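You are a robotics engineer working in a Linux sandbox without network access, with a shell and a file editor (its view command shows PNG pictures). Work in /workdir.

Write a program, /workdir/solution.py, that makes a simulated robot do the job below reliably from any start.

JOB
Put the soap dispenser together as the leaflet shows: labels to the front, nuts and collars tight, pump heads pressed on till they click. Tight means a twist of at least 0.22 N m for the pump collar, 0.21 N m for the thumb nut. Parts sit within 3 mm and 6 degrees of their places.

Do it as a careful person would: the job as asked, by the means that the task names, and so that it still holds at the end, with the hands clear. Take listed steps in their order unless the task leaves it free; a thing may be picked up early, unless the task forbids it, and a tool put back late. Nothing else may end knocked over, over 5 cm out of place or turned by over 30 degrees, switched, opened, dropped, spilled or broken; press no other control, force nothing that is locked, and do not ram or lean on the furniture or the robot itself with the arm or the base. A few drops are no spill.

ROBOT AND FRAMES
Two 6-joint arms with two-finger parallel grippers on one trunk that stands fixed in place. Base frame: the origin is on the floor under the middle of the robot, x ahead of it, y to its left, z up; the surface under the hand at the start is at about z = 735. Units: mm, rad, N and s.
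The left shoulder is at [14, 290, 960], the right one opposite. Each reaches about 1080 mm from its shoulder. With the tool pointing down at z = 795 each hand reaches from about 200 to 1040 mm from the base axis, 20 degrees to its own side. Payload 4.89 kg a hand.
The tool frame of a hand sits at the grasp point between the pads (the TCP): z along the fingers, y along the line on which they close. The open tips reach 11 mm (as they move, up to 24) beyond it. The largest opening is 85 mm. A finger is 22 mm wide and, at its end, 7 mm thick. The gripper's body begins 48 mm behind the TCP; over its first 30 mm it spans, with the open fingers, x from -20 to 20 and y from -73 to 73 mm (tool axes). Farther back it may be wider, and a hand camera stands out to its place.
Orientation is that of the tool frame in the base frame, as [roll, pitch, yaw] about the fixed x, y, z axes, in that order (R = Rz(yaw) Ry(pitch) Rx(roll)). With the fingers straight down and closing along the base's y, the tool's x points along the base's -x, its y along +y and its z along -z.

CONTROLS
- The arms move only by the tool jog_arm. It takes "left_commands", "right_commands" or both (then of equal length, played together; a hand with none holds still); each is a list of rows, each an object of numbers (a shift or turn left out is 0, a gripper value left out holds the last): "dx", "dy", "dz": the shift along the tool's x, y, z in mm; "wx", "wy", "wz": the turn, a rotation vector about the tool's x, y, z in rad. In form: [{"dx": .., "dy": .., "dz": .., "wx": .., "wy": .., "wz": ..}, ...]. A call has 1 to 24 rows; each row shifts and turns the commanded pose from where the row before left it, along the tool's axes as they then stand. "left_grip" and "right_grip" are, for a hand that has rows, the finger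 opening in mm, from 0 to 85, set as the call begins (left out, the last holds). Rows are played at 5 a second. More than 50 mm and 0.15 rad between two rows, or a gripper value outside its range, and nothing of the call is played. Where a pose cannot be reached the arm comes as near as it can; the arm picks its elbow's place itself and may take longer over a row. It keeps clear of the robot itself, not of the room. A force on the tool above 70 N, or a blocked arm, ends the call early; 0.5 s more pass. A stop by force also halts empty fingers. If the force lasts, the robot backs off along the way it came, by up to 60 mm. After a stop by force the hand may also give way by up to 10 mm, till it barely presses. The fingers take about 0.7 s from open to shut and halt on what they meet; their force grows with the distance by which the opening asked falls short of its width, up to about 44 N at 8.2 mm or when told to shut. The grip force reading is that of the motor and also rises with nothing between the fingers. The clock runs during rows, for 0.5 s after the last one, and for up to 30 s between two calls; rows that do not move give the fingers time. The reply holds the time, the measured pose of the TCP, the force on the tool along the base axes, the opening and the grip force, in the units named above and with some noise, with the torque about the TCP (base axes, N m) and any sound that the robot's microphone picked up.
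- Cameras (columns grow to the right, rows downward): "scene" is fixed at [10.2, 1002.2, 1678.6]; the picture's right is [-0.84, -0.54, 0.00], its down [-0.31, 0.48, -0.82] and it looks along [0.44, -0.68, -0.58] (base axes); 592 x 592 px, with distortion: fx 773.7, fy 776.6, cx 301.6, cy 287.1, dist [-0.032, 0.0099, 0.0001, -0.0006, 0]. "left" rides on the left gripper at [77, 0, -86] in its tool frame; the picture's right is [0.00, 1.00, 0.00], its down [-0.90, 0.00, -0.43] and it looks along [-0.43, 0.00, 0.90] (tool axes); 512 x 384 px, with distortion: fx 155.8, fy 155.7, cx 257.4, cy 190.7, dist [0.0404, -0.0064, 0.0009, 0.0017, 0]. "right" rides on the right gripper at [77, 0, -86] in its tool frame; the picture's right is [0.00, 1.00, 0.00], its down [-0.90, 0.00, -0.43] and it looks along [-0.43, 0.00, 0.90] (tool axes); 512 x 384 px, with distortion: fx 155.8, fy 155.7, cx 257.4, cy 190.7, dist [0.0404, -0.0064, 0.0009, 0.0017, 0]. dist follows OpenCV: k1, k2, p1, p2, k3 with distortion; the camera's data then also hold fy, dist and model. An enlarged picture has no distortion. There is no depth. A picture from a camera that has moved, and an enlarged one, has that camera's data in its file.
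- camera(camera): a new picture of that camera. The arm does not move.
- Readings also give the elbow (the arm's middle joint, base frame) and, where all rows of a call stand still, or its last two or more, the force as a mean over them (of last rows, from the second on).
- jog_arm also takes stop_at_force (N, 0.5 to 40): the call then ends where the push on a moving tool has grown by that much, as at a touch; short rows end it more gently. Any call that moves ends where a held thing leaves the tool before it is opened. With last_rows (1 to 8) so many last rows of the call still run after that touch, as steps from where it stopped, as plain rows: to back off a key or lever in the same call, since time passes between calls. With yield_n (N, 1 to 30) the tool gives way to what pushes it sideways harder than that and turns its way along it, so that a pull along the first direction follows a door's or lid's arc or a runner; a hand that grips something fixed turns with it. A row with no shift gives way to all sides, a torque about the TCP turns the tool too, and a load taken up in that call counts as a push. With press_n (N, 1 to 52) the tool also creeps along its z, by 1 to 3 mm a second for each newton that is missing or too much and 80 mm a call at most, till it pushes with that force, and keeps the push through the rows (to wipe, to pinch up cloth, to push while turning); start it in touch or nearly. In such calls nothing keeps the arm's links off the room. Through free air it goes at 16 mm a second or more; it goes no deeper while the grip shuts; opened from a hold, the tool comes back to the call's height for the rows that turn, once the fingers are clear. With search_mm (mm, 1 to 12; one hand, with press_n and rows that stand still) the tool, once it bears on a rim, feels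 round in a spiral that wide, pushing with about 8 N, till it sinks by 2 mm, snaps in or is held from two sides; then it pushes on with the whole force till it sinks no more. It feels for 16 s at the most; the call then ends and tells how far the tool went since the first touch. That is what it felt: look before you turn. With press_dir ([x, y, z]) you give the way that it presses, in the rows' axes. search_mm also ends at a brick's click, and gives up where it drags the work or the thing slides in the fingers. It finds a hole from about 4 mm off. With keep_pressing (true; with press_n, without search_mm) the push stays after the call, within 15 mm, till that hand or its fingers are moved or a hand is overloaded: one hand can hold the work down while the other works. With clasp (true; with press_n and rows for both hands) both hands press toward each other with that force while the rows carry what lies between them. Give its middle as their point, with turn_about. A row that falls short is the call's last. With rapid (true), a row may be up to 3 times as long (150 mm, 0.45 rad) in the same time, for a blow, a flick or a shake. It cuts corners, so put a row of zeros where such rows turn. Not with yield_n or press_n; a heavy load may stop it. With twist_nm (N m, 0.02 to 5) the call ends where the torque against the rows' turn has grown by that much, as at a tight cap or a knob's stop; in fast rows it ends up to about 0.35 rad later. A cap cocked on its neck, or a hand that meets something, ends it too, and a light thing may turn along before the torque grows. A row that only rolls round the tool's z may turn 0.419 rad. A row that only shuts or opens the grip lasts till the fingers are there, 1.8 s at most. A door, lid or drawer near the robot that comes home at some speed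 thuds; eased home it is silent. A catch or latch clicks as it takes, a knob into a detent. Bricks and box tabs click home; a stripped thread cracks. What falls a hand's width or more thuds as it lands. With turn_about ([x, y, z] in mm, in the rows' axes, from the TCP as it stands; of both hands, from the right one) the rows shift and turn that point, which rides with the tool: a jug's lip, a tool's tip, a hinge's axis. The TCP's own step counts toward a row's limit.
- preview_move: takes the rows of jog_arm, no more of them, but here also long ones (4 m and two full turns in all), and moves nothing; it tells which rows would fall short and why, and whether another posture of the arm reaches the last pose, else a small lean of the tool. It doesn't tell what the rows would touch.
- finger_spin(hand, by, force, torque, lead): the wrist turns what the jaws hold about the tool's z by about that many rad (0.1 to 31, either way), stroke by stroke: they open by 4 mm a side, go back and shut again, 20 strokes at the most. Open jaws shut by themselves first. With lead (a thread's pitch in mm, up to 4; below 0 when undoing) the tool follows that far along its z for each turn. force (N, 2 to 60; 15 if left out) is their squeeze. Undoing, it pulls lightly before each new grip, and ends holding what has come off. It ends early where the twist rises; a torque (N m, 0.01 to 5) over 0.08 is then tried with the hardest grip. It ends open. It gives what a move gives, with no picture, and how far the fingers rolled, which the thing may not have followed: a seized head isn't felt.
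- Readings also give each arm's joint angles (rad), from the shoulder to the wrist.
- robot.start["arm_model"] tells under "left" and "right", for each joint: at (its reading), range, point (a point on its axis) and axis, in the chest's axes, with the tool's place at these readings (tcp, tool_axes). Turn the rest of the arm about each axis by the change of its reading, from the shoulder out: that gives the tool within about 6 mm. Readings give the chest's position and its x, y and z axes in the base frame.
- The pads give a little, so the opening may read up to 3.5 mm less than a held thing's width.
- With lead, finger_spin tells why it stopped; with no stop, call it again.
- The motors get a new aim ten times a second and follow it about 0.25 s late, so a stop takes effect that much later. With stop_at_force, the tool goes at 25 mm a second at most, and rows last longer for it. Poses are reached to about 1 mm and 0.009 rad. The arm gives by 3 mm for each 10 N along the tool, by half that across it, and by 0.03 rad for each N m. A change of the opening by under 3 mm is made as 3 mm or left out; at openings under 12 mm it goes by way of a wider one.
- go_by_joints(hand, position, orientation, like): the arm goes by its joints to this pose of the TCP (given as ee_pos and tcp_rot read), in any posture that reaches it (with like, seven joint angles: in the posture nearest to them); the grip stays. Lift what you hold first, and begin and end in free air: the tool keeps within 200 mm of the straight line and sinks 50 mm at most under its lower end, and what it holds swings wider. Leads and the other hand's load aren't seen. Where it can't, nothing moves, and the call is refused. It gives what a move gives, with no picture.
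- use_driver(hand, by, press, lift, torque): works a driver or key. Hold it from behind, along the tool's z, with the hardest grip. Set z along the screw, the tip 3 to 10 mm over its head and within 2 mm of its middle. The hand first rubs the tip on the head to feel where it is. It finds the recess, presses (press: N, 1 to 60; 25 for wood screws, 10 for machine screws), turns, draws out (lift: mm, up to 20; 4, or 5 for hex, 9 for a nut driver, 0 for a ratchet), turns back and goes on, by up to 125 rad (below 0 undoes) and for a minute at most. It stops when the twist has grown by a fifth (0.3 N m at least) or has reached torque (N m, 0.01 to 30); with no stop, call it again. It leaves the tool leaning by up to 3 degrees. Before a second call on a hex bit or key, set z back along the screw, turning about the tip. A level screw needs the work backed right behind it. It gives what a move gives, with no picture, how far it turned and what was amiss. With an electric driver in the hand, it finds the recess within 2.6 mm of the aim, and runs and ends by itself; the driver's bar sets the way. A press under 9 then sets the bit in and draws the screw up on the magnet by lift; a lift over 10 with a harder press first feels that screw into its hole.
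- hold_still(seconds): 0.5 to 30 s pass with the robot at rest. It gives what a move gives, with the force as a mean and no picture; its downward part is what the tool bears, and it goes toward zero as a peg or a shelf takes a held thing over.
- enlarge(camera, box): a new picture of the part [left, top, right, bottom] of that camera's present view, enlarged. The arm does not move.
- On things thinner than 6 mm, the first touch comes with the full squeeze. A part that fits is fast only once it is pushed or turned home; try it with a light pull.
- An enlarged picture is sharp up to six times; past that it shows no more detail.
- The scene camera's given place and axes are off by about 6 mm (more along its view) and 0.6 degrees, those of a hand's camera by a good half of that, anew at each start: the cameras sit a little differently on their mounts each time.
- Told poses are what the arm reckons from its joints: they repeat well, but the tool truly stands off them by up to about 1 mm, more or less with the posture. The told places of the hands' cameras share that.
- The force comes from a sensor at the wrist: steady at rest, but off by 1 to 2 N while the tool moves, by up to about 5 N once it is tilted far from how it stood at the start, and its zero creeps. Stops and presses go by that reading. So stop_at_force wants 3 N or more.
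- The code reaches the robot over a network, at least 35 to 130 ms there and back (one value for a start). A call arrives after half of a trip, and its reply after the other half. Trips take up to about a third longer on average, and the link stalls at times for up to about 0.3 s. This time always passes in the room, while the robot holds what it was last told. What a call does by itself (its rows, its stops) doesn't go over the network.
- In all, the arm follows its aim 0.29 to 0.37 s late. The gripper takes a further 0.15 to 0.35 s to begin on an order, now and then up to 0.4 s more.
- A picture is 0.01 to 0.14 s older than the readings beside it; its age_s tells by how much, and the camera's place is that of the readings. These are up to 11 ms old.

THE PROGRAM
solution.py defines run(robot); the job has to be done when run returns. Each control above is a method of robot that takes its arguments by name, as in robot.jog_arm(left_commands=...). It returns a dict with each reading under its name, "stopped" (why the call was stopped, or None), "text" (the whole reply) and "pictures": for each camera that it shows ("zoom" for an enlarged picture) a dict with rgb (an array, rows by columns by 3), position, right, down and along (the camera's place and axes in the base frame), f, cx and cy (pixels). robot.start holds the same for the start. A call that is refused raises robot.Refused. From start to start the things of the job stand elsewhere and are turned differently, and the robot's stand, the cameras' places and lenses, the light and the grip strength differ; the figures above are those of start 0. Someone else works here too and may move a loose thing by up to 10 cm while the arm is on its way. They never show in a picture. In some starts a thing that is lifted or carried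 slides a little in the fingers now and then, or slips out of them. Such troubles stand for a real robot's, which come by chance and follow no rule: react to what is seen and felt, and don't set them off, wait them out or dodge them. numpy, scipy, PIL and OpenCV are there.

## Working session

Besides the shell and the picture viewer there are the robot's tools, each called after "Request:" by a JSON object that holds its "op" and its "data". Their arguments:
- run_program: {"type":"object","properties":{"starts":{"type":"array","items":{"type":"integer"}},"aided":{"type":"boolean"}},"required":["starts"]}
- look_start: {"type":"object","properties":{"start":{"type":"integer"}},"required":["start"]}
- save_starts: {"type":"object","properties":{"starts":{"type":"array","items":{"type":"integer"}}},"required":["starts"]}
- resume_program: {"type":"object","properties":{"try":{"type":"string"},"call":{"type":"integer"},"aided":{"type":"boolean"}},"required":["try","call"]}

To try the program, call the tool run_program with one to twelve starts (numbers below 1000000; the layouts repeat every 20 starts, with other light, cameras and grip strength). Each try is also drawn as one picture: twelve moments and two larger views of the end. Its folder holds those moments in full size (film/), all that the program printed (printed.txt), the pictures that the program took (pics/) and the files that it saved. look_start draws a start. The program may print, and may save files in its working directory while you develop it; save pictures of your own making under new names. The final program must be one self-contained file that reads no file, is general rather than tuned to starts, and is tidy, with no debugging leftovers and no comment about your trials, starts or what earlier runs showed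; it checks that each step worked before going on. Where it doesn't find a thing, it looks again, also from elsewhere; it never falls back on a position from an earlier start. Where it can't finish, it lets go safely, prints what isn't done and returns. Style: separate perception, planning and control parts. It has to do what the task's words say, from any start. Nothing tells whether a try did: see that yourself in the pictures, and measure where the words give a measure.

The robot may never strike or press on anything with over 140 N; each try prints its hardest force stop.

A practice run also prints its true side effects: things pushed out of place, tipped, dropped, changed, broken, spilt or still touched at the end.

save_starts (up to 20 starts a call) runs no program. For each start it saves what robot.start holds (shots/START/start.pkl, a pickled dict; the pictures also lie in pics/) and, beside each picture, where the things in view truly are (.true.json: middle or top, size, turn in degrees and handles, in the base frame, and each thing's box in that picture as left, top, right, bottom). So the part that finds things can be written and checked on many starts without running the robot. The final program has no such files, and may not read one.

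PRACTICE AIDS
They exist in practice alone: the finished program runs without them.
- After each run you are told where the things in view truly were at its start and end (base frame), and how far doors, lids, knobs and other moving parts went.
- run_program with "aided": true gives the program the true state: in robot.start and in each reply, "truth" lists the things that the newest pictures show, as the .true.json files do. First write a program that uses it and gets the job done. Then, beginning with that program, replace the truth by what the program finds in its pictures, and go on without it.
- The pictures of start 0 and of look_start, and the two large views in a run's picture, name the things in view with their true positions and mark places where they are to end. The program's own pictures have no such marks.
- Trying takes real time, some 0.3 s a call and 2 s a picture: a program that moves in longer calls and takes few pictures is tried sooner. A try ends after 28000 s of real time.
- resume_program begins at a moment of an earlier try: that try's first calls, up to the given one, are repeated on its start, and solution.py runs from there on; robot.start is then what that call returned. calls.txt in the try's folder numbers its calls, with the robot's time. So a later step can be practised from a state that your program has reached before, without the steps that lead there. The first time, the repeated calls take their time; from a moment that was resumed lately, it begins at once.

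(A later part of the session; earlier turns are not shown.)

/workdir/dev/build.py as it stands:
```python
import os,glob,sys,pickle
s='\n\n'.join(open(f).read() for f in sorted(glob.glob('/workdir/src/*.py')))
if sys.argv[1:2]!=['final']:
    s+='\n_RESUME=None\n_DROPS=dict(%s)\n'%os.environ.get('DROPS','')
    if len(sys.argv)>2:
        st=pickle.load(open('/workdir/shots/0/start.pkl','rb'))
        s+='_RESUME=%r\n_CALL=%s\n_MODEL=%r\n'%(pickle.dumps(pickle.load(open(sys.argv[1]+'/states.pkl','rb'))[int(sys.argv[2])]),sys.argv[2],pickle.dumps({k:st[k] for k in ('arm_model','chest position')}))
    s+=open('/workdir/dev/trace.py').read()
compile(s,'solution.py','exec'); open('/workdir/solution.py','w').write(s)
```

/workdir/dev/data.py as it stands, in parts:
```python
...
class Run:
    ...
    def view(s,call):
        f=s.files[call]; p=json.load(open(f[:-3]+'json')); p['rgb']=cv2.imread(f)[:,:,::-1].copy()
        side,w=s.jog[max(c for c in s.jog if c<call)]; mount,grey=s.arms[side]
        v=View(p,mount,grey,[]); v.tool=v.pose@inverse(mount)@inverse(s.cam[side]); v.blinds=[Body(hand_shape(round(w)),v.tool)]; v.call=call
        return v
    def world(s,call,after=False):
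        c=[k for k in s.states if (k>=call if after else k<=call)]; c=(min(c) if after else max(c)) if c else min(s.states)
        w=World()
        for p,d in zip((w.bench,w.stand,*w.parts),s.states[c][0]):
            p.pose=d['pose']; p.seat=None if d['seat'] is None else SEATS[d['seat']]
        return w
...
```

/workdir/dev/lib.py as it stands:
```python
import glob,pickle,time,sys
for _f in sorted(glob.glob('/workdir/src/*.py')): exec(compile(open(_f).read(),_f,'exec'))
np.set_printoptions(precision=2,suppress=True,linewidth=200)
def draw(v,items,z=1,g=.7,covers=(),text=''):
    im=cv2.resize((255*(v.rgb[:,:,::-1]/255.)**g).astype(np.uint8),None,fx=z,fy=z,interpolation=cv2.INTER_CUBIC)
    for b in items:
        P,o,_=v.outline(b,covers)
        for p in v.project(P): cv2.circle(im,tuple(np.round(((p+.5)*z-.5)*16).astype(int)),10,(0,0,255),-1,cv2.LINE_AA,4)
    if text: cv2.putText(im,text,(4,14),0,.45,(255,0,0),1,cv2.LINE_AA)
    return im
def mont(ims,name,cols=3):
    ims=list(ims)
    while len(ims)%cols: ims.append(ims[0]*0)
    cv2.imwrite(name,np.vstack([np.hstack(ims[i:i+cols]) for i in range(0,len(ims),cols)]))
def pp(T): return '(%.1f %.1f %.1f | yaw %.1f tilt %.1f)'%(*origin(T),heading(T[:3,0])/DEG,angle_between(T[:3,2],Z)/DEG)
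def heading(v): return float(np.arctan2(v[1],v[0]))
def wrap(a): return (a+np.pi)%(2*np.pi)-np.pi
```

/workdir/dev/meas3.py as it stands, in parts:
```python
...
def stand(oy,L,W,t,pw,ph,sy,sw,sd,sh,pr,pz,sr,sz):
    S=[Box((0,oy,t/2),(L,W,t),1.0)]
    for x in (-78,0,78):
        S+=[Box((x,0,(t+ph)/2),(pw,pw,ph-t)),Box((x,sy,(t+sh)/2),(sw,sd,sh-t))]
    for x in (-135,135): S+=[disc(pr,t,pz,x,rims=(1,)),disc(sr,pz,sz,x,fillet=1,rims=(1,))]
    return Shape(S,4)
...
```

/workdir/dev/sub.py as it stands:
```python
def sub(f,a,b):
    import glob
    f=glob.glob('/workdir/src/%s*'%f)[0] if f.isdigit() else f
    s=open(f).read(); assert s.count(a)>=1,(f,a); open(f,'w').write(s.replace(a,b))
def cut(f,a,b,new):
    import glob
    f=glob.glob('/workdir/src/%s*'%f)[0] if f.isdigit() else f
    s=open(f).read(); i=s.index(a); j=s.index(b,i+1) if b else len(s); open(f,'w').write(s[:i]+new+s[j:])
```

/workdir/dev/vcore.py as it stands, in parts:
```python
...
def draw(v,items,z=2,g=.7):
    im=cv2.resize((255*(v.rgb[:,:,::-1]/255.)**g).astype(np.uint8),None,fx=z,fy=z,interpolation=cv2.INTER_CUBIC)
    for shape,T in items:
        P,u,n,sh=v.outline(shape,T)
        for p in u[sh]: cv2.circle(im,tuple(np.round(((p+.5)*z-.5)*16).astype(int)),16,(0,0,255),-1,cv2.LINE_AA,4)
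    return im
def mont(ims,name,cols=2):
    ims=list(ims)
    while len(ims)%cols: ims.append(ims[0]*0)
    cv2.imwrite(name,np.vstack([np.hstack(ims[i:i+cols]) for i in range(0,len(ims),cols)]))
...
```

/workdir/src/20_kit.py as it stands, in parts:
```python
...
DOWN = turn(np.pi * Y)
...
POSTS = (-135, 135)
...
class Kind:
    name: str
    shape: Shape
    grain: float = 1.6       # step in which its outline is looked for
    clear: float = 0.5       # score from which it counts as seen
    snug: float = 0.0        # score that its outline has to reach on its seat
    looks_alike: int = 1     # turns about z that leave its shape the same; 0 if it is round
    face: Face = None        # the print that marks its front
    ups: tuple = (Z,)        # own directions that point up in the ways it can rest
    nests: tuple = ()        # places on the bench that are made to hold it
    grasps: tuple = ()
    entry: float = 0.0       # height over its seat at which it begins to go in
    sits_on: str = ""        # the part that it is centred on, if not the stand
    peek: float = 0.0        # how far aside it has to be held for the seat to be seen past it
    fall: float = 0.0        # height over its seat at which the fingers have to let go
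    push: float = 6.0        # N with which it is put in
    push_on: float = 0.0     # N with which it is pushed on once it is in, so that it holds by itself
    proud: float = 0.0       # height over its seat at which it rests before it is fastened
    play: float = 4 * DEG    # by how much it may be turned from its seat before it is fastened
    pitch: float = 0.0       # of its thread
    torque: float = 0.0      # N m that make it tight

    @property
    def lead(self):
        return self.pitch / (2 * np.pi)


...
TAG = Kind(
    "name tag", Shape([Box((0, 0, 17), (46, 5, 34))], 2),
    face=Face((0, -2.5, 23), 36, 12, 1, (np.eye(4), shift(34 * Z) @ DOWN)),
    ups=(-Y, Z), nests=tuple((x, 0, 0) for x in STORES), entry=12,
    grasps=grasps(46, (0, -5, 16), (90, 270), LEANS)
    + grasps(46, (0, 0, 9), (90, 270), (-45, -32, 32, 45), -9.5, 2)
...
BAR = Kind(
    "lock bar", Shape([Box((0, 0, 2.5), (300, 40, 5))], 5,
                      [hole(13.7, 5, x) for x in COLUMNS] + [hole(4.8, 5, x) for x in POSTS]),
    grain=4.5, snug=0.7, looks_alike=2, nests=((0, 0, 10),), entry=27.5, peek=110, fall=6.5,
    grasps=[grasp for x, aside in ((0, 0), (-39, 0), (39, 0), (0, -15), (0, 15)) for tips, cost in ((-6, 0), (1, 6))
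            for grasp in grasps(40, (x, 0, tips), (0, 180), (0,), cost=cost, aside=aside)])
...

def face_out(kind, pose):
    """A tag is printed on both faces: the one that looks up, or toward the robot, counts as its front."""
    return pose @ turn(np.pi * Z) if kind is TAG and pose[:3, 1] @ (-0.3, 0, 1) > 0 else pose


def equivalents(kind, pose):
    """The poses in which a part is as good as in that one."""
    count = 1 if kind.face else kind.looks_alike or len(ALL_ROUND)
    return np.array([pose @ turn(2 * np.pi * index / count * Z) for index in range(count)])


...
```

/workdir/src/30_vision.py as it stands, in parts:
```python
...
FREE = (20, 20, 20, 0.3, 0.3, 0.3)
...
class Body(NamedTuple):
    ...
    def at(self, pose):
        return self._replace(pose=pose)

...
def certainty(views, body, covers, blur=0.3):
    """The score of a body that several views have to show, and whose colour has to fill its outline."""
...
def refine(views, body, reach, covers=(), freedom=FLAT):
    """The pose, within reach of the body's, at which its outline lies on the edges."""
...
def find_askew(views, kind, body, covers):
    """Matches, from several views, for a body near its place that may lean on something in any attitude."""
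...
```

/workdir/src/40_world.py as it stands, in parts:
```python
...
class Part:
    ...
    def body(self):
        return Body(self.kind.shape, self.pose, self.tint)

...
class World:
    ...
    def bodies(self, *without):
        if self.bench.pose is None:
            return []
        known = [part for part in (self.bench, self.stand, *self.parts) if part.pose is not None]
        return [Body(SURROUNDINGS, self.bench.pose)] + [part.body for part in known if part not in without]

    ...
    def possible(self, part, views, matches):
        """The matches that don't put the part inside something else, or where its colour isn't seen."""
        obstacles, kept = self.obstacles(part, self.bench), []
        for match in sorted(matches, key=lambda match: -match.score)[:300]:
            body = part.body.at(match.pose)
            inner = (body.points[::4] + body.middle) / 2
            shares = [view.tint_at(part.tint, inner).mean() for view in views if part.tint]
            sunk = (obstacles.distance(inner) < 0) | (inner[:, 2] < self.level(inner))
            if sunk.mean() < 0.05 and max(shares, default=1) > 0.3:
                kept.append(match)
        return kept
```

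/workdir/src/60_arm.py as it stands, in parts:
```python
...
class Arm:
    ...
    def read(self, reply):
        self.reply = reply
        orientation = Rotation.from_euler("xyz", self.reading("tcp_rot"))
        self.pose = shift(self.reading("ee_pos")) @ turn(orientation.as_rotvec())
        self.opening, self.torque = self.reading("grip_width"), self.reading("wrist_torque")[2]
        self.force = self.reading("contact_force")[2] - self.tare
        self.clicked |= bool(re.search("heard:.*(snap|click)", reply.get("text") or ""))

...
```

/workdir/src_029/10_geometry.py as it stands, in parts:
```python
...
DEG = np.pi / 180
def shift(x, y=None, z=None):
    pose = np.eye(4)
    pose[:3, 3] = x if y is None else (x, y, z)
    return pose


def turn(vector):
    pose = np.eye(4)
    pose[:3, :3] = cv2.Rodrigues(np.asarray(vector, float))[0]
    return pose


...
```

Request:
{"op": "resume_program", "data": {"try": "030_start315", "call": 217, "aided": true}}

```text
start 315: the program ran to its end; ended at 477 s after 43 calls; force stops 0; side effects: none; picture: runs/032_start315/film.png
truly, at the start (base frame, mm): dispenser stand middle [716.0, 65.0, 816.0], turned -93.0 degrees; green dispenser bottle middle [907.0, 452.0, 762.0], turned -13.0 degrees; dip pump middle [746.0, -161.0, 828.0], turned -93.0 degrees; green name tag middle [559.0, -303.0, 764.0], turned -93.0 degrees; orange dispenser bottle middle [546.0, 482.0, 813.0], turned -68.0 degrees; dip pump middle [742.0, -236.0, 828.0], turned -93.0 degrees; orange name tag middle [566.0, -153.0, 764.0], turned -93.0 degrees; purple dispenser bottle middle [749.0, 274.0, 813.0], turned 92.0 degrees; dip pump middle [739.0, -311.0, 828.0], turned -93.0 degrees; purple name tag middle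 [562.0, -228.0, 764.0], turned -93.0 degrees; lock bar middle [576.0, 71.0, 759.0], turned -93.0 degrees; pump collar middle [674.0, 365.0, 757.0], turned -93.0 degrees; pump head middle [645.0, -157.0, 758.0], turned -93.0 degrees; pump collar middle [678.0, 450.0, 757.0], turned -93.0 degrees; pump head middle [642.0, -232.0, 758.0], turned -93.0 degrees; pump collar middle [670.0, 280.0, 757.0], turned -93.0 degrees
truly, at the end (base frame, mm): dispenser stand middle [716.0, 65.0, 816.0], turned -93.0 degrees; green dispenser bottle middle [725.0, 142.0, 826.0], turned -93.0 degrees; dip pump middle [746.0, -161.0, 828.0], turned -93.0 degrees; green name tag middle [686.0, 144.0, 776.0], turned -93.0 degrees; orange dispenser bottle middle [720.0, 65.0, 826.0], turned -93.0 degrees; dip pump middle [742.0, -236.0, 828.0], turned -93.0 degrees; orange name tag middle [683.0, 67.0, 776.0], turned -93.0 degrees; purple dispenser bottle middle [718.0, -14.0, 825.0], turned -92.0 degrees; dip pump middle [739.0, -311.0, 828.0], turned -93.0 degrees; purple name tag middle [679.0, -12.0, 776.0], turned -93.0 degrees; lock bar middle [722.0, 64.0, 877.0], turned -93.0 degrees; pump collar middle [674.0, 365.0, 757.0], turned -93.0 degrees; pump head middle [645.0, -157.0, 758.0], turned -93.0 degrees; pump collar middle [678.0, 450.0, 757.0], turned -93.0 degrees; pump head middle [642.0, -232.0, 758.0], turned -93.0 degrees; pump collar middle [670.0, 280.0, 757.0], turned -93.0 degrees
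................................................................................................................................................................................................................................................................................................................................................................................................................................................................................................................................................................................................................................................................................................................................................................................................................................................................................................................................................................................................................................................................................................................................................................................................................................................................................................................................................................................................................................................................................................................................................................................................................................................................................................................................................................................................................................................................................................................................................................................................................................................................................................................................................................................................................................................................................................................................................................................................................................................................................................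...................................................................................................
```

```bash
cd /workdir && cat runs/032_start315/printed.txt | sed 's/STOP the force.*/STOP/' | grep -E "^[A-Za-z]|^  [a-zA-Z]|force" | cut -c1-215 | head -70
```

```text
PICK #219 lock bar right w40 tilt 0 real 1
  near lock bar [1] score 0.71 (575.8 71.1 757.0 yaw -92.6 tilt 0.0) moved [ 0.16 -0.17 -0.  ] 0.0 TRUE d[ 0.18 -0.1  -0.5 ] yaw -93.0 tilt 0
    #226 t408 r n9 {'force': 8} p[576.3, 71.0, 773.9] F[0.0, -0.1, -0.2] Mz0.01 w51.7 g0 y-92.7  
MOUNT #228 ('lock bar', (0, 0, 117.7)) (720.3 64.4 871.2 yaw -92.3 tilt 0.0) real 16
  inhand lock bar 2 score 0.80 was 0.80 [ 0.  -0.  -0.4] spin 0.0 TRUE d[0.79 0.27 0.1 ] yaw -92.0 tilt 0
  near stand [3, 4] score 0.58 (720.8 64.5 747.0 yaw -93.1 tilt 0.0) moved [0.46 0.07 0.  ] 0.8 TRUE d[ 0.18  0.26 -0.  ] yaw -93.0 tilt 0
    #236 t420 r n12 {'force': 6.0} p[722.4, 64.4, 908.7] F[0.2, -0.2, 0.3] Mz0.01 w40.1 g38 y-93.1 STOP
    #238 t423 r n9 {'force': 9.0} p[722.3, 64.3, 908.5] F[0.3, -0.3, -0.2] Mz0.00 w40.1 g38 y-93.1 STOP
    #240 t426 r n9 {'force': 9.0} p[721.4, 64.2, 891.5] F[-0.3, 0.2, 0.5] Mz-0.03 w40.1 g38 y-93.1 STOP
  near lock bar [5] score 0.51 (720.3 64.2 864.7 yaw -92.7 tilt 0.0) moved [-1.88 -0.15  0.  ] 0.5 TRUE d[ 1.73 -0.21  9.8 ] yaw -93.0 tilt 5
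Trying again: the lock bar doesn't sit right.
SEARCH #244 lock bar real 49
  sight #251 lock bar [(0.47, 724, 64, 867), (0.32, 720, 62, 895), (0.3, 725, 143, 895), (0.3, 725, 142, 895)] [6, 7, 8] [([722.0, 64.0, 877.0], 5)] cpu 6
  adopt lock bar True [0.55] (722.7 63.9 864.7 yaw -93.8 tilt 0.0)
  PIN #257 lock bar True from 0.47 (723.6 64.0 864.7 yaw -94.1 tilt 0.0) to 0.55 (722.7 63.9 864.7 yaw -93.8 tilt 0.0) [9, 10, 11] TRUE d[-0.66  0.09  9.79] yaw -93.0 tilt 5 cpu 12
Not done: the left thumb nut.
Not done: the right thumb nut.
Not done: the left dip pump.
Not done: the middle dip pump.
Not done: the right dip pump.
Not done: the left pump collar.
Not done: the middle pump collar.
Not done: the right pump collar.
Not done: the left pump head.
Not done: the middle pump head.
Not done: the right pump head.
real 99
```

```bash
cd /workdir && cp runs/030_start315/cal.pkl runs/032_start315/; head -3 runs/032_start315/calls.txt; ls runs/032_start315/pics | grep png | tr '\n' ' '; cat > dev/t37.py <<'EOF'
exec(open('/workdir/dev/data.py').read())
r=Run('032_start315'); fs=sorted(glob.glob(r.d+'/pics/*_zoom.png')); calls=[int(l.split()[0]) for l in open(r.d+'/calls.txt') if l.split()[-1]=='enlarge'][-len(fs):]; r.files=dict(zip(calls,fs))
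w=r.world(257); vs=[r.view(c) for c in calls[-3:]]; b=w.bar.body.at(shift(723.6,64,864.7)@turn(-94.1*DEG*Z)); cov=w.bodies(w.bar)
ms=find_askew(vs,BAR,b,cov)
for m in ms: print(round(m.score,2),pp(m.pose),len(w.possible(w.bar,vs,[m])))
seat=w.stand.pose@shift(0,0,117.7)
for x in POSTS:
    p=seat@shift(x*X)@turn(np.sign(x)*.076*Y)@shift(-x*X); q=refine(vs,b.at(p),4,cov,FREE); print(pp(p),certainty(vs,b.at(p),cov),pp(q),certainty(vs,b.at(q),cov))
mont([draw(v,[b.at(q)],covers=cov) for v in vs],'viz/a.png')
EOF
python3 dev/t37.py
```

```text
1 2.1 s jog_arm
2 3.6 s jog_arm
3 3.6 s enlarge
250_zoom.png 251_left.png 252_right.png 256_zoom.png 263_zoom.png 264_zoom.png 265_zoom.png 278_zoom.png 280_zoom.png 282_zoom.png 286_zoom.png 288_zoom.png 290_zoom.png 292_zoom.png 0.85 (721.7 64.4 875.1 | yaw -93.4 tilt 4.6) 0
0.85 (721.7 64.4 875.1 | yaw -93.4 tilt 4.6) 0
0.84 (721.9 63.9 879.8 | yaw 86.6 tilt 175.5) 0
0.85 (721.7 64.4 875.1 | yaw 86.6 tilt 4.6) 0
0.74 (723.0 83.1 880.9 | yaw -93.4 tilt 175.4) 0
0.85 (721.7 64.4 875.1 | yaw -93.4 tilt 4.6) 0
0.84 (721.9 63.9 879.8 | yaw -93.4 tilt 175.5) 0
0.85 (721.7 64.4 875.1 | yaw -93.4 tilt 4.6) 0
0.39 (751.8 78.2 862.2 | yaw 82.9 tilt 155.1) 0
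(720.6 64.8 875.0 | yaw -92.5 tilt 4.4) 0.34377548401755403 (721.7 64.4 875.1 | yaw -93.4 tilt 4.6) 0.8454449529647826
(720.5 64.0 875.0 | yaw -92.5 tilt 4.4) 0.5497167089464944 (721.7 64.4 875.1 | yaw -93.4 tilt 4.6) 0.845485800061907
```

View /workdir/viz/a.png

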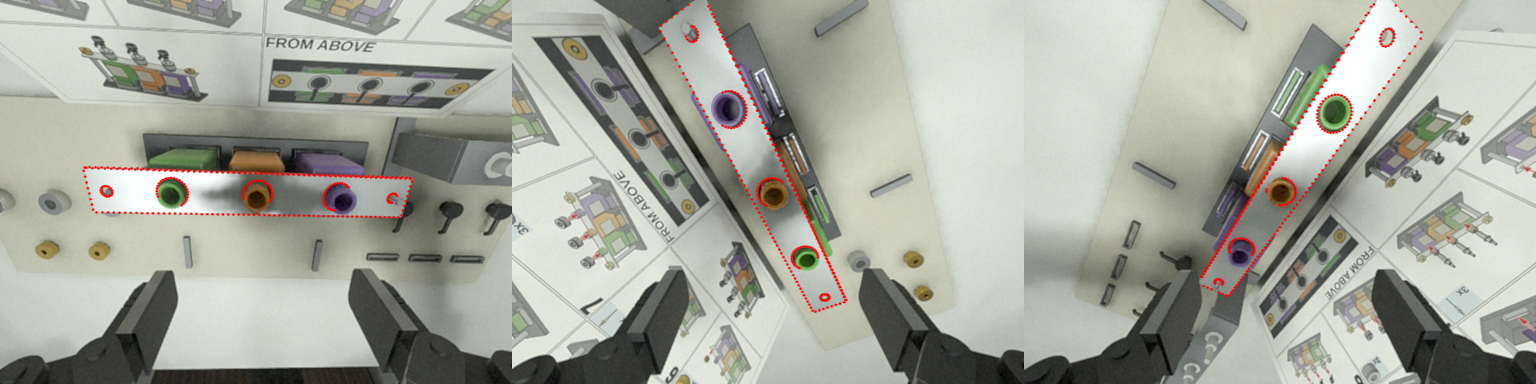

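```bash
cd /workdir && cat > /tmp/e.py <<'EOF'
exec(open('/workdir/dev/sub.py').read())
sub('20','''    looks_alike: int = 1 ''','''    hollow: float = 0.05     # share of it that other things may reach into
    looks_alike: int = 1 ''')
sub('20','snug=0.7, looks_alike=2,','snug=0.7, hollow=0.35, looks_alike=2,')
sub('40','sunk.mean() < 0.05','sunk.mean() < part.kind.hollow')
cut('20','def face_out','def equivalents','''def face_out(kind, pose):
    """Both faces of a tag or the bar are alike: the one that looks up, or toward the robot, is taken as the first."""
    if kind is TAG and pose[:3, 1] @ (-0.3, 0, 1) > 0:
        return pose @ turn(np.pi * Z)
    if kind is BAR and pose[2, 2] < 0:
        return pose @ shift(2 * kind.shape.middle) @ DOWN
    return pose


''')
EOF
python3 /tmp/e.py; python3 dev/t37.py | head -3; DROPS="skew=3,steps=4" python3 dev/build.py runs/030_start315 217
```

```text
0.85 (721.7 64.4 875.1 | yaw -93.4 tilt 4.6) 1
0.85 (721.7 64.4 875.1 | yaw -93.4 tilt 4.6) 1
0.84 (721.9 63.9 879.8 | yaw 86.6 tilt 175.5) 1
```

Request:
{"op": "resume_program", "data": {"try": "030_start315", "call": 217, "aided": true}}

```text
start 315: the program ran to its end; ended at 781 s after 222 calls; force stops 0; side effects: none; picture: runs/033_start315/film.png
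truly, at the start (base frame, mm): dispenser stand middle [716.0, 65.0, 816.0], turned -93.0 degrees; green dispenser bottle middle [907.0, 452.0, 762.0], turned -13.0 degrees; dip pump middle [746.0, -161.0, 828.0], turned -93.0 degrees; green name tag middle [559.0, -303.0, 764.0], turned -93.0 degrees; orange dispenser bottle middle [546.0, 482.0, 813.0], turned -68.0 degrees; dip pump middle [742.0, -236.0, 828.0], turned -93.0 degrees; orange name tag middle [566.0, -153.0, 764.0], turned -93.0 degrees; purple dispenser bottle middle [749.0, 274.0, 813.0], turned 92.0 degrees; dip pump middle [739.0, -311.0, 828.0], turned -93.0 degrees; purple name tag middle [562.0, -228.0, 764.0], turned -93.0 degrees; lock bar middle [576.0, 71.0, 759.0], turned -93.0 degrees; pump collar middle [674.0, 365.0, 757.0], turned -93.0 degrees; pump head middle [645.0, -157.0, 758.0], turned -93.0 degrees; pump collar middle [678.0, 450.0, 757.0], turned -93.0 degrees; pump head middle [642.0, -232.0, 758.0], turned -93.0 degrees; pump collar middle [670.0, 280.0, 757.0], turned -93.0 degrees
truly, at the end (base frame, mm): dispenser stand middle [716.0, 65.0, 816.0], turned -93.0 degrees; green dispenser bottle middle [725.0, 142.0, 825.0], turned -93.0 degrees; dip pump middle [746.0, -162.0, 828.0], turned -93.0 degrees; green name tag middle [686.0, 144.0, 776.0], turned -93.0 degrees; orange dispenser bottle middle [720.0, 65.0, 825.0], turned -93.0 degrees; dip pump middle [742.0, -236.0, 828.0], turned -93.0 degrees; orange name tag middle [683.0, 67.0, 776.0], turned -93.0 degrees; purple dispenser bottle middle [718.0, -14.0, 825.0], turned -92.0 degrees; dip pump middle [739.0, -311.0, 828.0], turned -93.0 degrees; purple name tag middle [679.0, -12.0, 776.0], turned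 -93.0 degrees; lock bar middle [722.0, 64.0, 867.0], turned -93.0 degrees; pump collar middle [674.0, 365.0, 757.0], turned -93.0 degrees; pump head middle [645.0, -157.0, 758.0], turned -93.0 degrees; pump collar middle [678.0, 450.0, 757.0], turned -93.0 degrees; pump head middle [642.0, -232.0, 758.0], turned -93.0 degrees; pump collar middle [670.0, 280.0, 757.0], turned -93.0 degrees
.......................................................................................................................................................................................................................................................................................................................................................................................................................................................................................................................................................................................................................................................................................................................................................................................................................................................................................................................................................................................................................................................................................................................................................................................................................................................................................................................................................................................................................................................................................................................................................................................................................................................................................................................................................................................................................................................................................................................................................................................................................................................................................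............................................................................................................................................................................................................................................................................................................................................................................................................................................................................................................
```

```bash
cd /workdir && cat runs/033_start315/printed.txt | sed 's/STOP the force.*/STOP/' | grep -E "^[A-MO-Za-z]|^  (PIN|near lock|inhand l)|force': [69]" | cut -c1-175 | head -70
```

```text
PICK #219 lock bar right w40 tilt 0 real 1
  near lock bar [1] score 0.68 (575.9 71.3 757.0 yaw -92.6 tilt 0.0) moved [ 0.27 -0.   -0.  ] 0.0 TRUE d[ 0.08 -0.27 -0.5 ] yaw -93.0 tilt 0
MOUNT #228 ('lock bar', (0, 0, 117.7)) (720.3 64.4 871.2 yaw -92.3 tilt 0.0) real 17
  inhand lock bar 2 score 0.81 was 0.81 [0. 0. 0.] spin 0.0 TRUE d[ 0.01 -0.58  0.2 ] yaw -92.0 tilt 0
    #236 t420 r n12 {'force': 6.0} p[722.5, 64.3, 908.5] F[0.1, 0.0, 0.3] Mz0.00 w40.1 g39 y-93.1 STOP
    #238 t422 r n9 {'force': 9.0} p[722.4, 64.2, 908.6] F[0.2, 0.0, 0.0] Mz-0.01 w40.1 g38 y-93.1 STOP
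    #240 t425 r n9 {'force': 9.0} p[721.5, 63.8, 908.6] F[0.0, -0.5, 0.3] Mz-0.01 w40.1 g39 y-93.1 STOP
    #242 t427 r n9 {'force': 9.0} p[723.0, 63.6, 908.9] F[-0.2, -0.1, 0.2] Mz0.01 w40.1 g38 y-93.1 STOP
    #244 t430 r n9 {'force': 9.0} p[723.5, 63.8, 908.7] F[-0.1, 0.1, 0.3] Mz0.00 w40.1 g38 y-93.2 STOP
    #246 t432 r n9 {'force': 9.0} p[723.1, 65.1, 908.8] F[0.2, -0.3, 0.5] Mz-0.01 w40.1 g38 y-93.1 STOP
    #248 t434 r n9 {'force': 9.0} p[722.5, 65.9, 908.6] F[0.3, -0.4, -0.3] Mz0.00 w40.1 g38 y-93.1 STOP
    #250 t438 r n9 {'force': 9.0} p[722.1, 65.3, 891.6] F[0.0, 0.2, 0.6] Mz0.02 w40.1 g38 y-93.1 STOP
  near lock bar [5] score 0.54 (724.4 65.2 864.7 yaw -94.6 tilt 0.0) moved [2.02 0.95 0.  ] 1.5 TRUE d[-2.38 -0.24  9.8 ] yaw -93.0 tilt 5
  near lock bar [6] score 0.54 (724.3 65.2 864.7 yaw -94.5 tilt 0.0) moved [-0.04 -0.    0.  ] 0.1 TRUE d[-2.34 -0.24  9.8 ] yaw -93.0 tilt 5
Trying again: the lock bar doesn't sit right.
SEARCH #255 lock bar real 70
  PIN #268 lock bar True from 0.48 (723.1 64.5 864.7 yaw -93.7 tilt 0.0) to 0.80 (721.7 65.1 875.2 yaw -93.2 tilt 4.5) [10, 11, 12] TRUE d[ 0.22  0.03 -0.67] yaw -93.0 tilt 5 
PICK #268 lock bar right w40 tilt 0 real 109
  near lock bar [13] score 0.78 (721.9 65.6 875.2 yaw -93.1 tilt 4.5) moved [0.21 0.43 0.  ] 0.0 TRUE d[ 0.01 -0.4  -0.67] yaw -93.0 tilt 5
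MOUNT #275 ('lock bar', (0, 0, 117.7)) (720.7 64.4 871.2 yaw -92.5 tilt 0.0) real 129
  inhand lock bar 14 score 0.76 was 0.73 [ 0.  -0.  -1.2] spin 0.0 TRUE d[-0.49 -0.89 -0.63] yaw -92.0 tilt 0
    #283 t507 r n12 {'force': 6.0} p[719.5, 65.1, 904.9] F[0.0, 0.1, -1.6] Mz0.01 w40.1 g38 y-93.3 STOP
    #285 t510 r n7 {'force': 9.0} p[719.6, 65.7, 899.3] F[0.2, 0.4, -0.9] Mz0.04 w40.1 g38 y-93.1 STOP
    #287 t512 r n6 {'force': 9.0} p[718.4, 65.6, 899.1] F[0.8, 3.0, -1.1] Mz0.00 w40.1 g37 y-93.4 STOP
    #289 t514 r n6 {'force': 9.0} p[719.5, 65.8, 898.4] F[0.2, 3.6, -1.7] Mz-0.01 w40.1 g38 y-93.1 STOP
    #291 t517 r n5 {'force': 9.0} p[720.0, 64.6, 891.2] F[-0.5, 0.7, 0.7] Mz0.02 w40.1 g38 y-93.3 STOP
  near lock bar [17] score 0.86 (721.1 64.3 864.7 yaw -92.6 tilt 0.0) moved [ 2.23 -0.42  0.  ] 0.7 TRUE d[-0.05 -0.3  -0.21] yaw -93.0 tilt 0
  near lock bar [18] score 0.86 (721.1 64.2 864.7 yaw -92.6 tilt 0.0) moved [ 0.01 -0.06  0.  ] 0.0 TRUE d[-0.06 -0.24 -0.21] yaw -93.0 tilt 0
PICK #296 thumb nut left w28 tilt 0 real 176
MOUNT #304 ('thumb nut', (-135, 0, 122.7)) (726.6 199.5 869.7 yaw -62.6 tilt 0.0) real 190
    #312 t550 l n5 {'force': 6.0} p[727.1, 199.5, 903.7] F[0.8, -0.5, 0.4] Mz-0.01 w27.9 g37 y117.4 STOP
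SCREW #316 thumb nut real 211
PICK #366 thumb nut left w28 tilt 0 real 404
MOUNT #373 ('thumb nut', (135, 0, 122.7)) (714.8 -71.2 869.7 yaw -92.6 tilt 0.0) real 416
    #381 t674 l n5 {'force': 6.0} p[715.0, -70.8, 904.1] F[-0.7, 0.4, 2.7] Mz-0.02 w27.2 g36 y102.6  
SCREW #385 thumb nut real 443
real 637
```

```bash
cd /workdir && cp -r src src_033 2>/dev/null; python3 dev/build.py && wc -l solution.py src/*.py && awk 'length>120' solution.py | head; cat dev/build.py
```

```text
  2293 solution.py
   282 src/10_geometry.py
   244 src/20_kit.py
   368 src/30_vision.py
   228 src/40_world.py
   326 src/50_planning.py
   131 src/60_arm.py
   166 src/70_scout.py
   381 src/80_job.py
  4419 total
def _pp(T): return '(%.1f %.1f %.1f yaw %.1f tilt %.1f)' % (*origin(T), heading(T[:3, 0]) / DEG, angle_between(T[:3, 2], Z) / DEG)
        for p in v.project(v.outline(b, covers)[0]): cv2.circle(im, tuple(np.round(p * 16).astype(int)), 8, (0, 0, 255), -1, cv2.LINE_AA, 4)
                    s.r.jog_arm(**{c: k[c][:max(1, len(k[c]) + _FUSE.pop())]}); s.r.jog_arm(**{c: [{'dx': 0}], g: a.grasp.width + 4}); _N[0] += 2
            if name == 'enlarge': _TRUTH[:] = (lambda t: t['things'] if isinstance(t, dict) else t)(r.get('truth') or []) + (_TRUTH if _LAST[0] == 'enlarge' else [])
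                print('    #%d t%.0f %s n%d %s p%s F%s Mz%.2f w%.1f g%.0f y%.1f %s %s' % (_N[0], r['time_s'], a[0], len(k[a + '_commands']), opts or '', r[a + '_ee_pos'], r[a + '_contact_force'], r[a + '_wrist_torque'][2], r[a + '_grip_width'], r[a + '_gripper_force'], r[a + '_tcp_rot'][2] / DEG, ('STOP ' + r['stopped'].split('): ')[-1][:50]) if r['stopped'] else '', heard or ''))
    print('  near', kind.name, n, 'score %.2f' % m.score, _pp(m.pose), 'moved', origin(m.pose) - origin(body.pose), '%.1f' % (gap(m.pose, body.pose)[1] / DEG), _true(kind, Body(kind.shape, m.pose)))
    m = _inhand(view, load, ways, spins); kind = _A[0].fitter.arm.part.kind; _HAND.append((_N[0], kind.name, load.tint, load.pose, ways)); _pickle.dump(_HAND, open('hand.pkl', 'wb'))
    print('  inhand', kind.name, _draw(view, [load.at(m.pose)], (), 'hand %s %.2f' % (kind.name, m.score)), 'score %.2f was %.2f' % (m.score, score([view], load, (), .1)), origin(m.pose - load.pose), 'spin %.1f' % (gap(m.pose, load.pose)[1] / DEG), _true(kind, load))
    t = _time.process_time(); _keep(); r = f(self, part, views, sighting); b = part.body.at(part.pose if r else _BEST[0].pose if _BEST else sighting.pose)
    print('  PIN #%d' % _N[0], part, r, 'from %.2f' % sighting.score, _pp(sighting.pose), 'to %.2f' % (_BEST[0].score if _BEST else 0), _pp(b.pose), [_draw(v, [b], self.bodies(part), 'pin %s' % part) for v in views], _true(part.kind, b), 'cpu %.0f' % (_time.process_time() - t))
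import os,glob,sys,pickle
s='\n\n'.join(open(f).read() for f in sorted(glob.glob('/workdir/src/*.py')))
if sys.argv[1:2]!=['final']:
    s+='\n_RESUME=None\n_DROPS=dict(%s)\n'%os.environ.get('DROPS','')
    if len(sys.argv)>2:
        st=pickle.load(open('/workdir/shots/0/start.pkl','rb'))
        s+='_RESUME=%r\n_CALL=%s\n_MODEL=%r\n'%(pickle.dumps(pickle.load(open(sys.argv[1]+'/states.pkl','rb'))[int(sys.argv[2])]),sys.argv[2],pickle.dumps({k:st[k] for k in ('arm_model','chest position')}))
    s+=open('/workdir/dev/trace.py').read()
compile(s,'solution.py','exec'); open('/workdir/solution.py','w').write(s)
```

```bash
cd /workdir && cat src/80_job.py
```

```text
# =============================================================================
# Control: handling the parts
# =============================================================================

SQUEEZE = 10  # asking for that much less than a part's width gives the full grip
STROKE = 2.8  # the wrist rolls that far to either side when it screws
SPOUT_PLAY = 3 * DEG
NUDGES = [np.zeros(3)] * 2 + [radius * np.array([np.cos(angle), np.sin(angle), 0])
                              for radius, step in ((0.9, 1.0), (1.8, 0.6)) for angle in spaced(2 * np.pi, step)]


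class Fitter:
    """Picks, places and fastens single parts."""

    def __init__(self, scout):
        self.scout, self.world, self.planner = scout, scout.world, scout.planner
        self.arm = scout.arms["left"]  # the one that worked last

    def bring(self, parts, seat):
        """Takes the handiest of the parts to the seat or, if no single grasp does, to a resting place on the way."""
        ready = [part for part in parts if mountable(part.kind, part.pose)]
        for part in ready:
            self.scout.find_front(part)
            if self.world.rests_on(part, seat):
                return
        seats = equivalents(seat.kind, raised(self.world.seat_pose(seat), seat.kind.fall))
        if plans := {part: plan for part in ready if (plan := self.planner.transfer(part, part.pose, seats))}:
            part = min(plans, key=lambda part: plans[part].cost + gap(part.pose, seats[0])[0] / 200)
            self.pick(part, plans[part])
            self.mount(seat, plans[part].goal)
            return
        for part in parts:
            if plan := self.planner.relay(part, seats):
                self.pick(part, plan)
                self.set_down(plan.goal)
                return
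        self.shove(parts[0])

    def shove(self, part):
        """Gently pushes a part out of a place where the fingers have no room round it."""
        if not (plan := self.planner.shove(part)):
            raise lost(part, "lies where the hand has no room")
        side, start, end = plan
        arm = self.arm = self.scout.arms[side]
        self.scout.travel(arm, start @ shift(-HOVER * Z), 0)
        trim = arm.settle(start @ shift(-(HOVER - 10) * Z))
        arm.feel(trim @ start, 6, 5)
        arm.feel(trim @ end, 6, 3)
        part.lose(part.body.middle)
        arm.move(arm.aim @ shift(-HOVER * Z), 15)

    def look_at(self, part, reach=None):
        """Updates a part's pose from where the hand is, and looks again if it has moved. Returns the last view."""
        for _ in range(4):
            before = part.body.middle
            view = self.arm.look(before, 1.3 * part.kind.shape.radius)
            if not self.world.follow(part, [view], reach):
                raise lost(part, "isn't where it should be")
            if length(part.body.middle - before) < 2:
                break
        return view

    def pick(self, part, plan):
        arm = self.arm = self.scout.arms[plan.side]
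        grasp, planned = plan.grasp, part.pose @ plan.grasp.tool
        self.scout.travel(arm, planned @ shift(-HOVER * Z), grasp.opening)
        self.look_at(part)
        tool = part.pose @ grasp.tool
        distance, angle = gap(planned, tool)
        if distance > 5 or angle > 0.15:
            raise Setback(f"the {part} has moved")
        self.close_in(tool, grasp, part)
        missed = origin(inverse(arm.pose) @ tool) * (1, 0, 1)
        arm.part, arm.grasp, arm.hold = part, grasp, shift(missed + grasp.aside * Y) @ inverse(grasp.tool)
        part.misses.clear()
        arm.move(raised(arm.aim, part.kind.entry + 15), 15)

    def close_in(self, tool, grasp, part):
        """Goes from the hover to the part and grips it."""
        arm = self.arm
        trim = arm.settle(tool @ shift(-(HOVER - 10) * Z))
        if not arm.feel(trim @ tool, 8, 5) or gap(arm.pose, tool)[0] < 2:
            arm.grip(grasp.width - SQUEEZE)
            if -4.5 < arm.opening - grasp.width < 5:
                return
            arm.grip(grasp.opening)
        part.misses.append(tool)
        arm.move(tool @ shift(-HOVER * Z))
        raise Setback(f"the fingers didn't get hold of the {part}")

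    def check_hold(self):
        """Looks whether the part has slid down between the pads, at any time since it was lifted."""
        arm, load = self.arm, self.arm.load
        then, now = (-tool[2, :3] * (1, 0, 1) for tool in (arm.part.pose @ inverse(arm.hold), arm.pose))
        ways = unit(np.linspace(now, then, 1 + int(angle_between(then, now) / 0.2))) @ arm.pose[:3, :3].T
        view = arm.look(load.middle, load.shape.radius + 8)
        match = find_in_hand(view, load, ways, spaced(0.6, 0.015) if arm.part.kind in (BOTTLE, HEAD) else ())
        if match.score > max(arm.part.kind.clear, score([view], load, (), 0.1) + 0.12):
            distance, angle = gap(match.pose, load.pose)
            if distance > 1.8 or angle > 2 * DEG:
                arm.hold = inverse(arm.pose) @ match.pose

    def mount(self, seat, goal):
        """Puts the held part onto its seat and lets go of it."""
        arm, part, kind = self.arm, self.arm.part, seat.kind
        goal = self.line_up(seat, goal)
        if not self.insert(goal @ inverse(arm.hold)):
            goal = self.line_up(seat, goal)
            if not self.insert(goal @ inverse(arm.hold)):
                raise Setback(f"the {part} doesn't go in")
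        if kind.push_on:
            arm.push(kind.push_on, arm.pose[2, 3] - kind.entry)
            part.clicked = arm.clicked
        view = self.release(raised(goal, (0 if part.clicked else kind.proud) - kind.fall))
        if not self.world.rests_on(part, seat) or score([view], part.body, self.world.bodies(part)) < kind.snug:
            raise lost(part, "doesn't sit right")
        part.forget_front()  # so that the label is read once more where it now is
        self.scout.find_front(part, -goal[:3, 1])

    def line_up(self, seat, goal):
        """Hovers over the seat till what it sees of the part and the seat agrees with that; returns the goal."""
        arm, world, kind = self.arm, self.world, seat.kind
        for _ in range(5):
            hover = raised(goal, kind.entry + HOVER) @ inverse(arm.hold)
            self.scout.travel(arm, shift(-kind.peek * X) @ hover)
            self.check_hold()
            view = self.scout.find_stand(arm, origin(goal) + kind.entry * Z)
            if view and world.base_of(seat):
                world.follow(world.base_of(seat), [view], 2)
            goal = raised(aligned(kind, world.seat_pose(seat), goal), kind.fall)
            distance, angle = gap(hover, raised(goal, kind.entry + HOVER) @ inverse(arm.hold))
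            if view and distance < 6 and angle < 0.1:
                return goal
        raise Setback("the stand doesn't stay where it is")

    def insert(self, seated):
        """Lowers the held part, trying a little to the sides if it catches; tells whether it went in."""
        arm, kind = self.arm, self.arm.part.kind
        arm.move(raised(seated, kind.entry + HOVER))
        height = kind.entry + 4
        trim = arm.settle(raised(seated, height))
        for index, nudge in enumerate(NUDGES):
            aim = shift(nudge) @ trim @ seated
            if index:
                arm.play([raised(arm.aim, height + 2 - (arm.aim - seated)[2, 3]), raised(aim, height + 2)])
            arm.feel(raised(aim, kind.proud - kind.push / 3), kind.push + (3 if index else 0))
            height = arm.pose[2, 3] - seated[2, 3]
            if height < min(kind.proud + 6, (kind.proud + kind.entry) / 2) or arm.clicked:
                return True
        arm.move(raised(seated, kind.entry + HOVER), 15)
        return False

    def set_down(self, goal):
        arm, kind = self.arm, self.arm.part.kind
        self.scout.travel(arm, raised(goal, kind.entry + 25) @ inverse(arm.hold))
        self.check_hold()
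        tool = goal @ inverse(arm.hold)
        arm.move(raised(tool, kind.entry + 25))
        trim = arm.settle(raised(tool, kind.entry + 3))
        arm.feel(trim @ raised(tool, -4), 4)
        self.release(goal)

    def release(self, expected):
        """Lets go, backs away and looks where the part has come to rest. Returns that view."""
        arm = self.arm
        part, arm.part = arm.part, None
        part.pose = expected
        arm.play([raised(arm.aim, arm.pose[2, 3] - arm.aim[2, 3])])
        arm.grip(arm.grasp.width + SLACK)
        arm.move(arm.aim @ shift(-HOVER * Z), 20)
        return self.look_at(part, 8)

    def free_hand(self):
        """Sets down what the hand still holds."""
        if self.arm.part:
            self.set_down(self.planner.refuge(self.arm.side, self.arm.part, self.arm.grasp, self.arm.hold))

    def fasten(self, part):
        if part.kind.pitch:
            self.screw(part)
        elif part.kind is HEAD:
            if not part.clicked:
                self.press(part)
            if self.world.off_seat(part, part.seat)[2] > SPOUT_PLAY:
                self.swivel(part)

    def screw(self, part):
        """Turns a nut or collar down its thread, stroke by stroke, till it is tight."""
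        grasp = part.kind.grasps[0]
        arm = self.arm = self.scout.arms[self.planner.over(origin(part.pose @ grasp.tool), self.arm.side)]

        def wound_back():
            return arm.chain.rolled(placed(DOWN, origin(part.pose @ grasp.tool)), STROKE * arm.chain.mirror)

        self.scout.travel(arm, raised(wound_back(), HOVER), grasp.opening)
        self.confirm(part)
        self.close_in(wound_back(), grasp, part)
        try:
            tight = self.wind_down(part, grasp)
        finally:
            arm.grip(grasp.opening)
        arm.move(raised(arm.aim, HOVER))
        height = self.world.off_seat(part, part.seat)[1]
        if not tight or height > 2.5:
            raise lost(part, "isn't screwed home")
        part.pose = raised(part.pose, -height)
        self.confirm(part)

    def wind_down(self, part, grasp):
        """Makes strokes, following the thread down; tells whether the part got tight."""
        arm, kind = self.arm, part.kind
        for _ in range(int(1.2 * kind.proud / kind.pitch) + 4):
            start, height = arm.aim, self.world.off_seat(part, part.seat)[1]
            tight = self.stroke(kind, height / kind.lead)
            angle = 2 * STROKE - self.turn_left
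            advance = min(angle * kind.lead, height)
            part.pose = raised(part.pose, -advance)
            if tight:
                return True
            arm.grip(grasp.opening)
            arm.twist(-angle, 0.4, 0, 0.5)
            arm.move(raised(start, -advance))
            arm.grip(grasp.width - SQUEEZE)
        return False

    @property
    def turn_left(self):
        return STROKE + self.arm.chain.mirror * self.arm.chain.roll(self.arm.aim)

    def stroke(self, kind, thread_left):
        """Turns as far as the wrist goes, slowly near the thread's end; tells whether the part got tight."""
        arm, slow_from = self.arm, max(self.turn_left - thread_left + 1.2, 0)
        while self.turn_left > 0.05:
            if self.turn_left - slow_from > 0.3:
                free = arm.twist(self.turn_left - slow_from, 0.4, kind.lead, kind.torque)
            else:
                free = arm.twist(min(self.turn_left, 1.2), 0.05, kind.lead, kind.torque)
            if (not free or arm.torque > kind.torque / 2) and self.tighten(kind):
                return True
        return False

    def tighten(self, kind):
        """Turns on in small steps while the part resists; tells whether it took the twist that makes it tight."""
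        arm, torques = self.arm, []
        while len(torques) < (24 if max(torques, default=0) > kind.torque / 2 else 5) and self.turn_left > -0.1:
            arm.twist(0.02, 0.02, kind.lead, 1)
            torques.append(arm.torque)
            if len(torques) > 1 and min(torques[-2:]) > 1.4 * kind.torque:
                return True
        return len(torques) == 24 and sorted(torques)[-4] > 1.15 * kind.torque

    def confirm(self, part):
        """Makes sure that a mounted part is on its seat, right under the hand."""
        before = part.pose
        view = self.scout.find_stand(self.arm, part.body.middle)
        if not view or gap(before, part.pose)[0] > 4:
            raise Setback("the stand has moved")
        if not self.world.follow(part, [view], 4) or not self.world.rests_on(part, part.seat):
            raise lost(part, "isn't on its seat")

    def press(self, part):
        """Presses a pump head down with the shut fingers till it clicks."""
        top = (0, 0, part.kind.shape.points[:, 2].max() + fingertip(0))
        arm = self.arm = self.scout.arms[self.planner.over(apply(part.pose, top), self.arm.side)]
        upright = arm.chain.rolled(placed(DOWN, apply(part.pose, top)), arm.chain.roll(arm.aim))
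        self.scout.travel(arm, raised(upright, HOVER), 50)
        self.confirm(part)
        arm.grip(0)
        tool = placed(upright, apply(part.pose, top))
        trim = arm.settle(raised(tool, 10))
        height = self.world.off_seat(part, part.seat)[1]
        floor = tool[2, 3] - height
        arm.feel(trim @ raised(tool, -8), 10, 2)
        for force in (30, 60):
            arm.push(force, floor - 3)
            if home := arm.clicked or arm.force > 25 and abs(arm.pose[2, 3] - floor) < 1:
                break
        arm.move(raised(tool, 8), 6)
        arm.move(raised(tool, HOVER), opening=50)
        if not home:
            raise lost(part, "doesn't click")
        part.pose, part.clicked = raised(part.pose, -height), True
        self.confirm(part)

    def swivel(self, part):
        """Gently turns a pump head on its stem till its spout points to the front."""
        if not (plan := self.planner.transfer(part, part.pose, self.world.seat_pose(part.seat)[None])):
            raise Setback(f"the hand has no room round the {part}")
        arm = self.arm = self.scout.arms[plan.side]
        self.scout.travel(arm, part.pose @ plan.grasp.tool @ shift(-HOVER * Z), plan.grasp.opening)
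        self.confirm(part)
        self.close_in(part.pose @ plan.grasp.tool, plan.grasp, part)
        motion = placed(self.world.seat_pose(part.seat), origin(part.pose)) @ inverse(part.pose)
        arm.play([between(arm.aim, motion @ arm.aim, share) for share in np.linspace(0.1, 1, 10)], twist_nm=0.18)
        part.pose = motion @ part.pose
        arm.grip(plan.grasp.opening)
        arm.move(arm.aim @ shift(-HOVER * Z), 20)
        self.confirm(part)
        if self.world.off_seat(part, part.seat)[2] > SPOUT_PLAY:
            raise Setback("a spout doesn't point to the front")


# =============================================================================
# Control: the job
# =============================================================================

PATIENCE = 20  # setbacks that one step of the leaflet may have


class Assembler:
    def __init__(self, robot):
        self.scout = Scout(robot)
        self.world, self.fitter = self.scout.world, Fitter(self.scout)
        self.done = set()

    def assemble(self):
        self.persist(self.scout.survey)
        for step in LEAFLET:
            self.persist(self.fill_all, deque(seat for seat in step if seat not in self.done))

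    def persist(self, action, *arguments):
        """Tries something till it works, each time beginning with an empty hand."""
        for _ in range(PATIENCE):
            try:
                self.fitter.free_hand()
                return action(*arguments)
            except Setback as setback:
                print(f"Trying again: {setback}.")
        raise GiveUp("a step keeps going wrong")

    def fill_all(self, waiting):
        """Fills the seats of one step; a seat that gives trouble goes to the end of the queue."""
        while waiting:
            waiting.rotate(-1)
            self.fill(waiting[-1])
            self.done.add(waiting.pop())

    def fill(self, seat):
        for _ in range(6):
            for part in self.world.missing:
                if part.kind is seat.kind:
                    self.scout.search(part)
            parts = [part for part in self.world.parts_for(seat) if part.pose is not None]
            if not parts:
                raise GiveUp(f"a {seat.kind.name} is nowhere to be seen")
            parts.sort(key=lambda part: gap(part.pose, self.world.seat_pose(seat))[0])
            if parts[0].seat or self.world.rests_on(parts[0], seat):
                parts[0].seat = seat
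                return self.fitter.fasten(parts[0])
            self.fitter.bring(parts, seat)
        raise Setback(f"the {seat.kind.name} can't be turned the right way")

    def withdraw(self):
        """Lets go of what is still held, at need right where it is, and takes the hands away."""
        with suppress(Setback, GiveUp):
            self.fitter.free_hand()
        arm = self.fitter.arm
        with suppress(Setback):
            if arm.part:
                arm.feel(raised(arm.aim, TABLE - arm.aim[2, 3]), 4, 5)
                self.fitter.release(arm.load.pose)
        for arm in (arm, *self.scout.arms.values()):
            with suppress(Setback):
                self.scout.travel(arm, arm.chain.home)

    def report(self):
        for seat in SEATS:
            if seat not in self.done:
                column = ("left", "middle", "right")[int(np.sign(seat.place[0])) + 1]
                print(f"Not done: the {column} {seat.kind.name}.")


def run(robot):
    assembler = Assembler(robot)
    try:
        assembler.assemble()
    except GiveUp as reason:
        print(f"Giving up: {reason}.")
    finally:
        assembler.withdraw()
        assembler.report()
```

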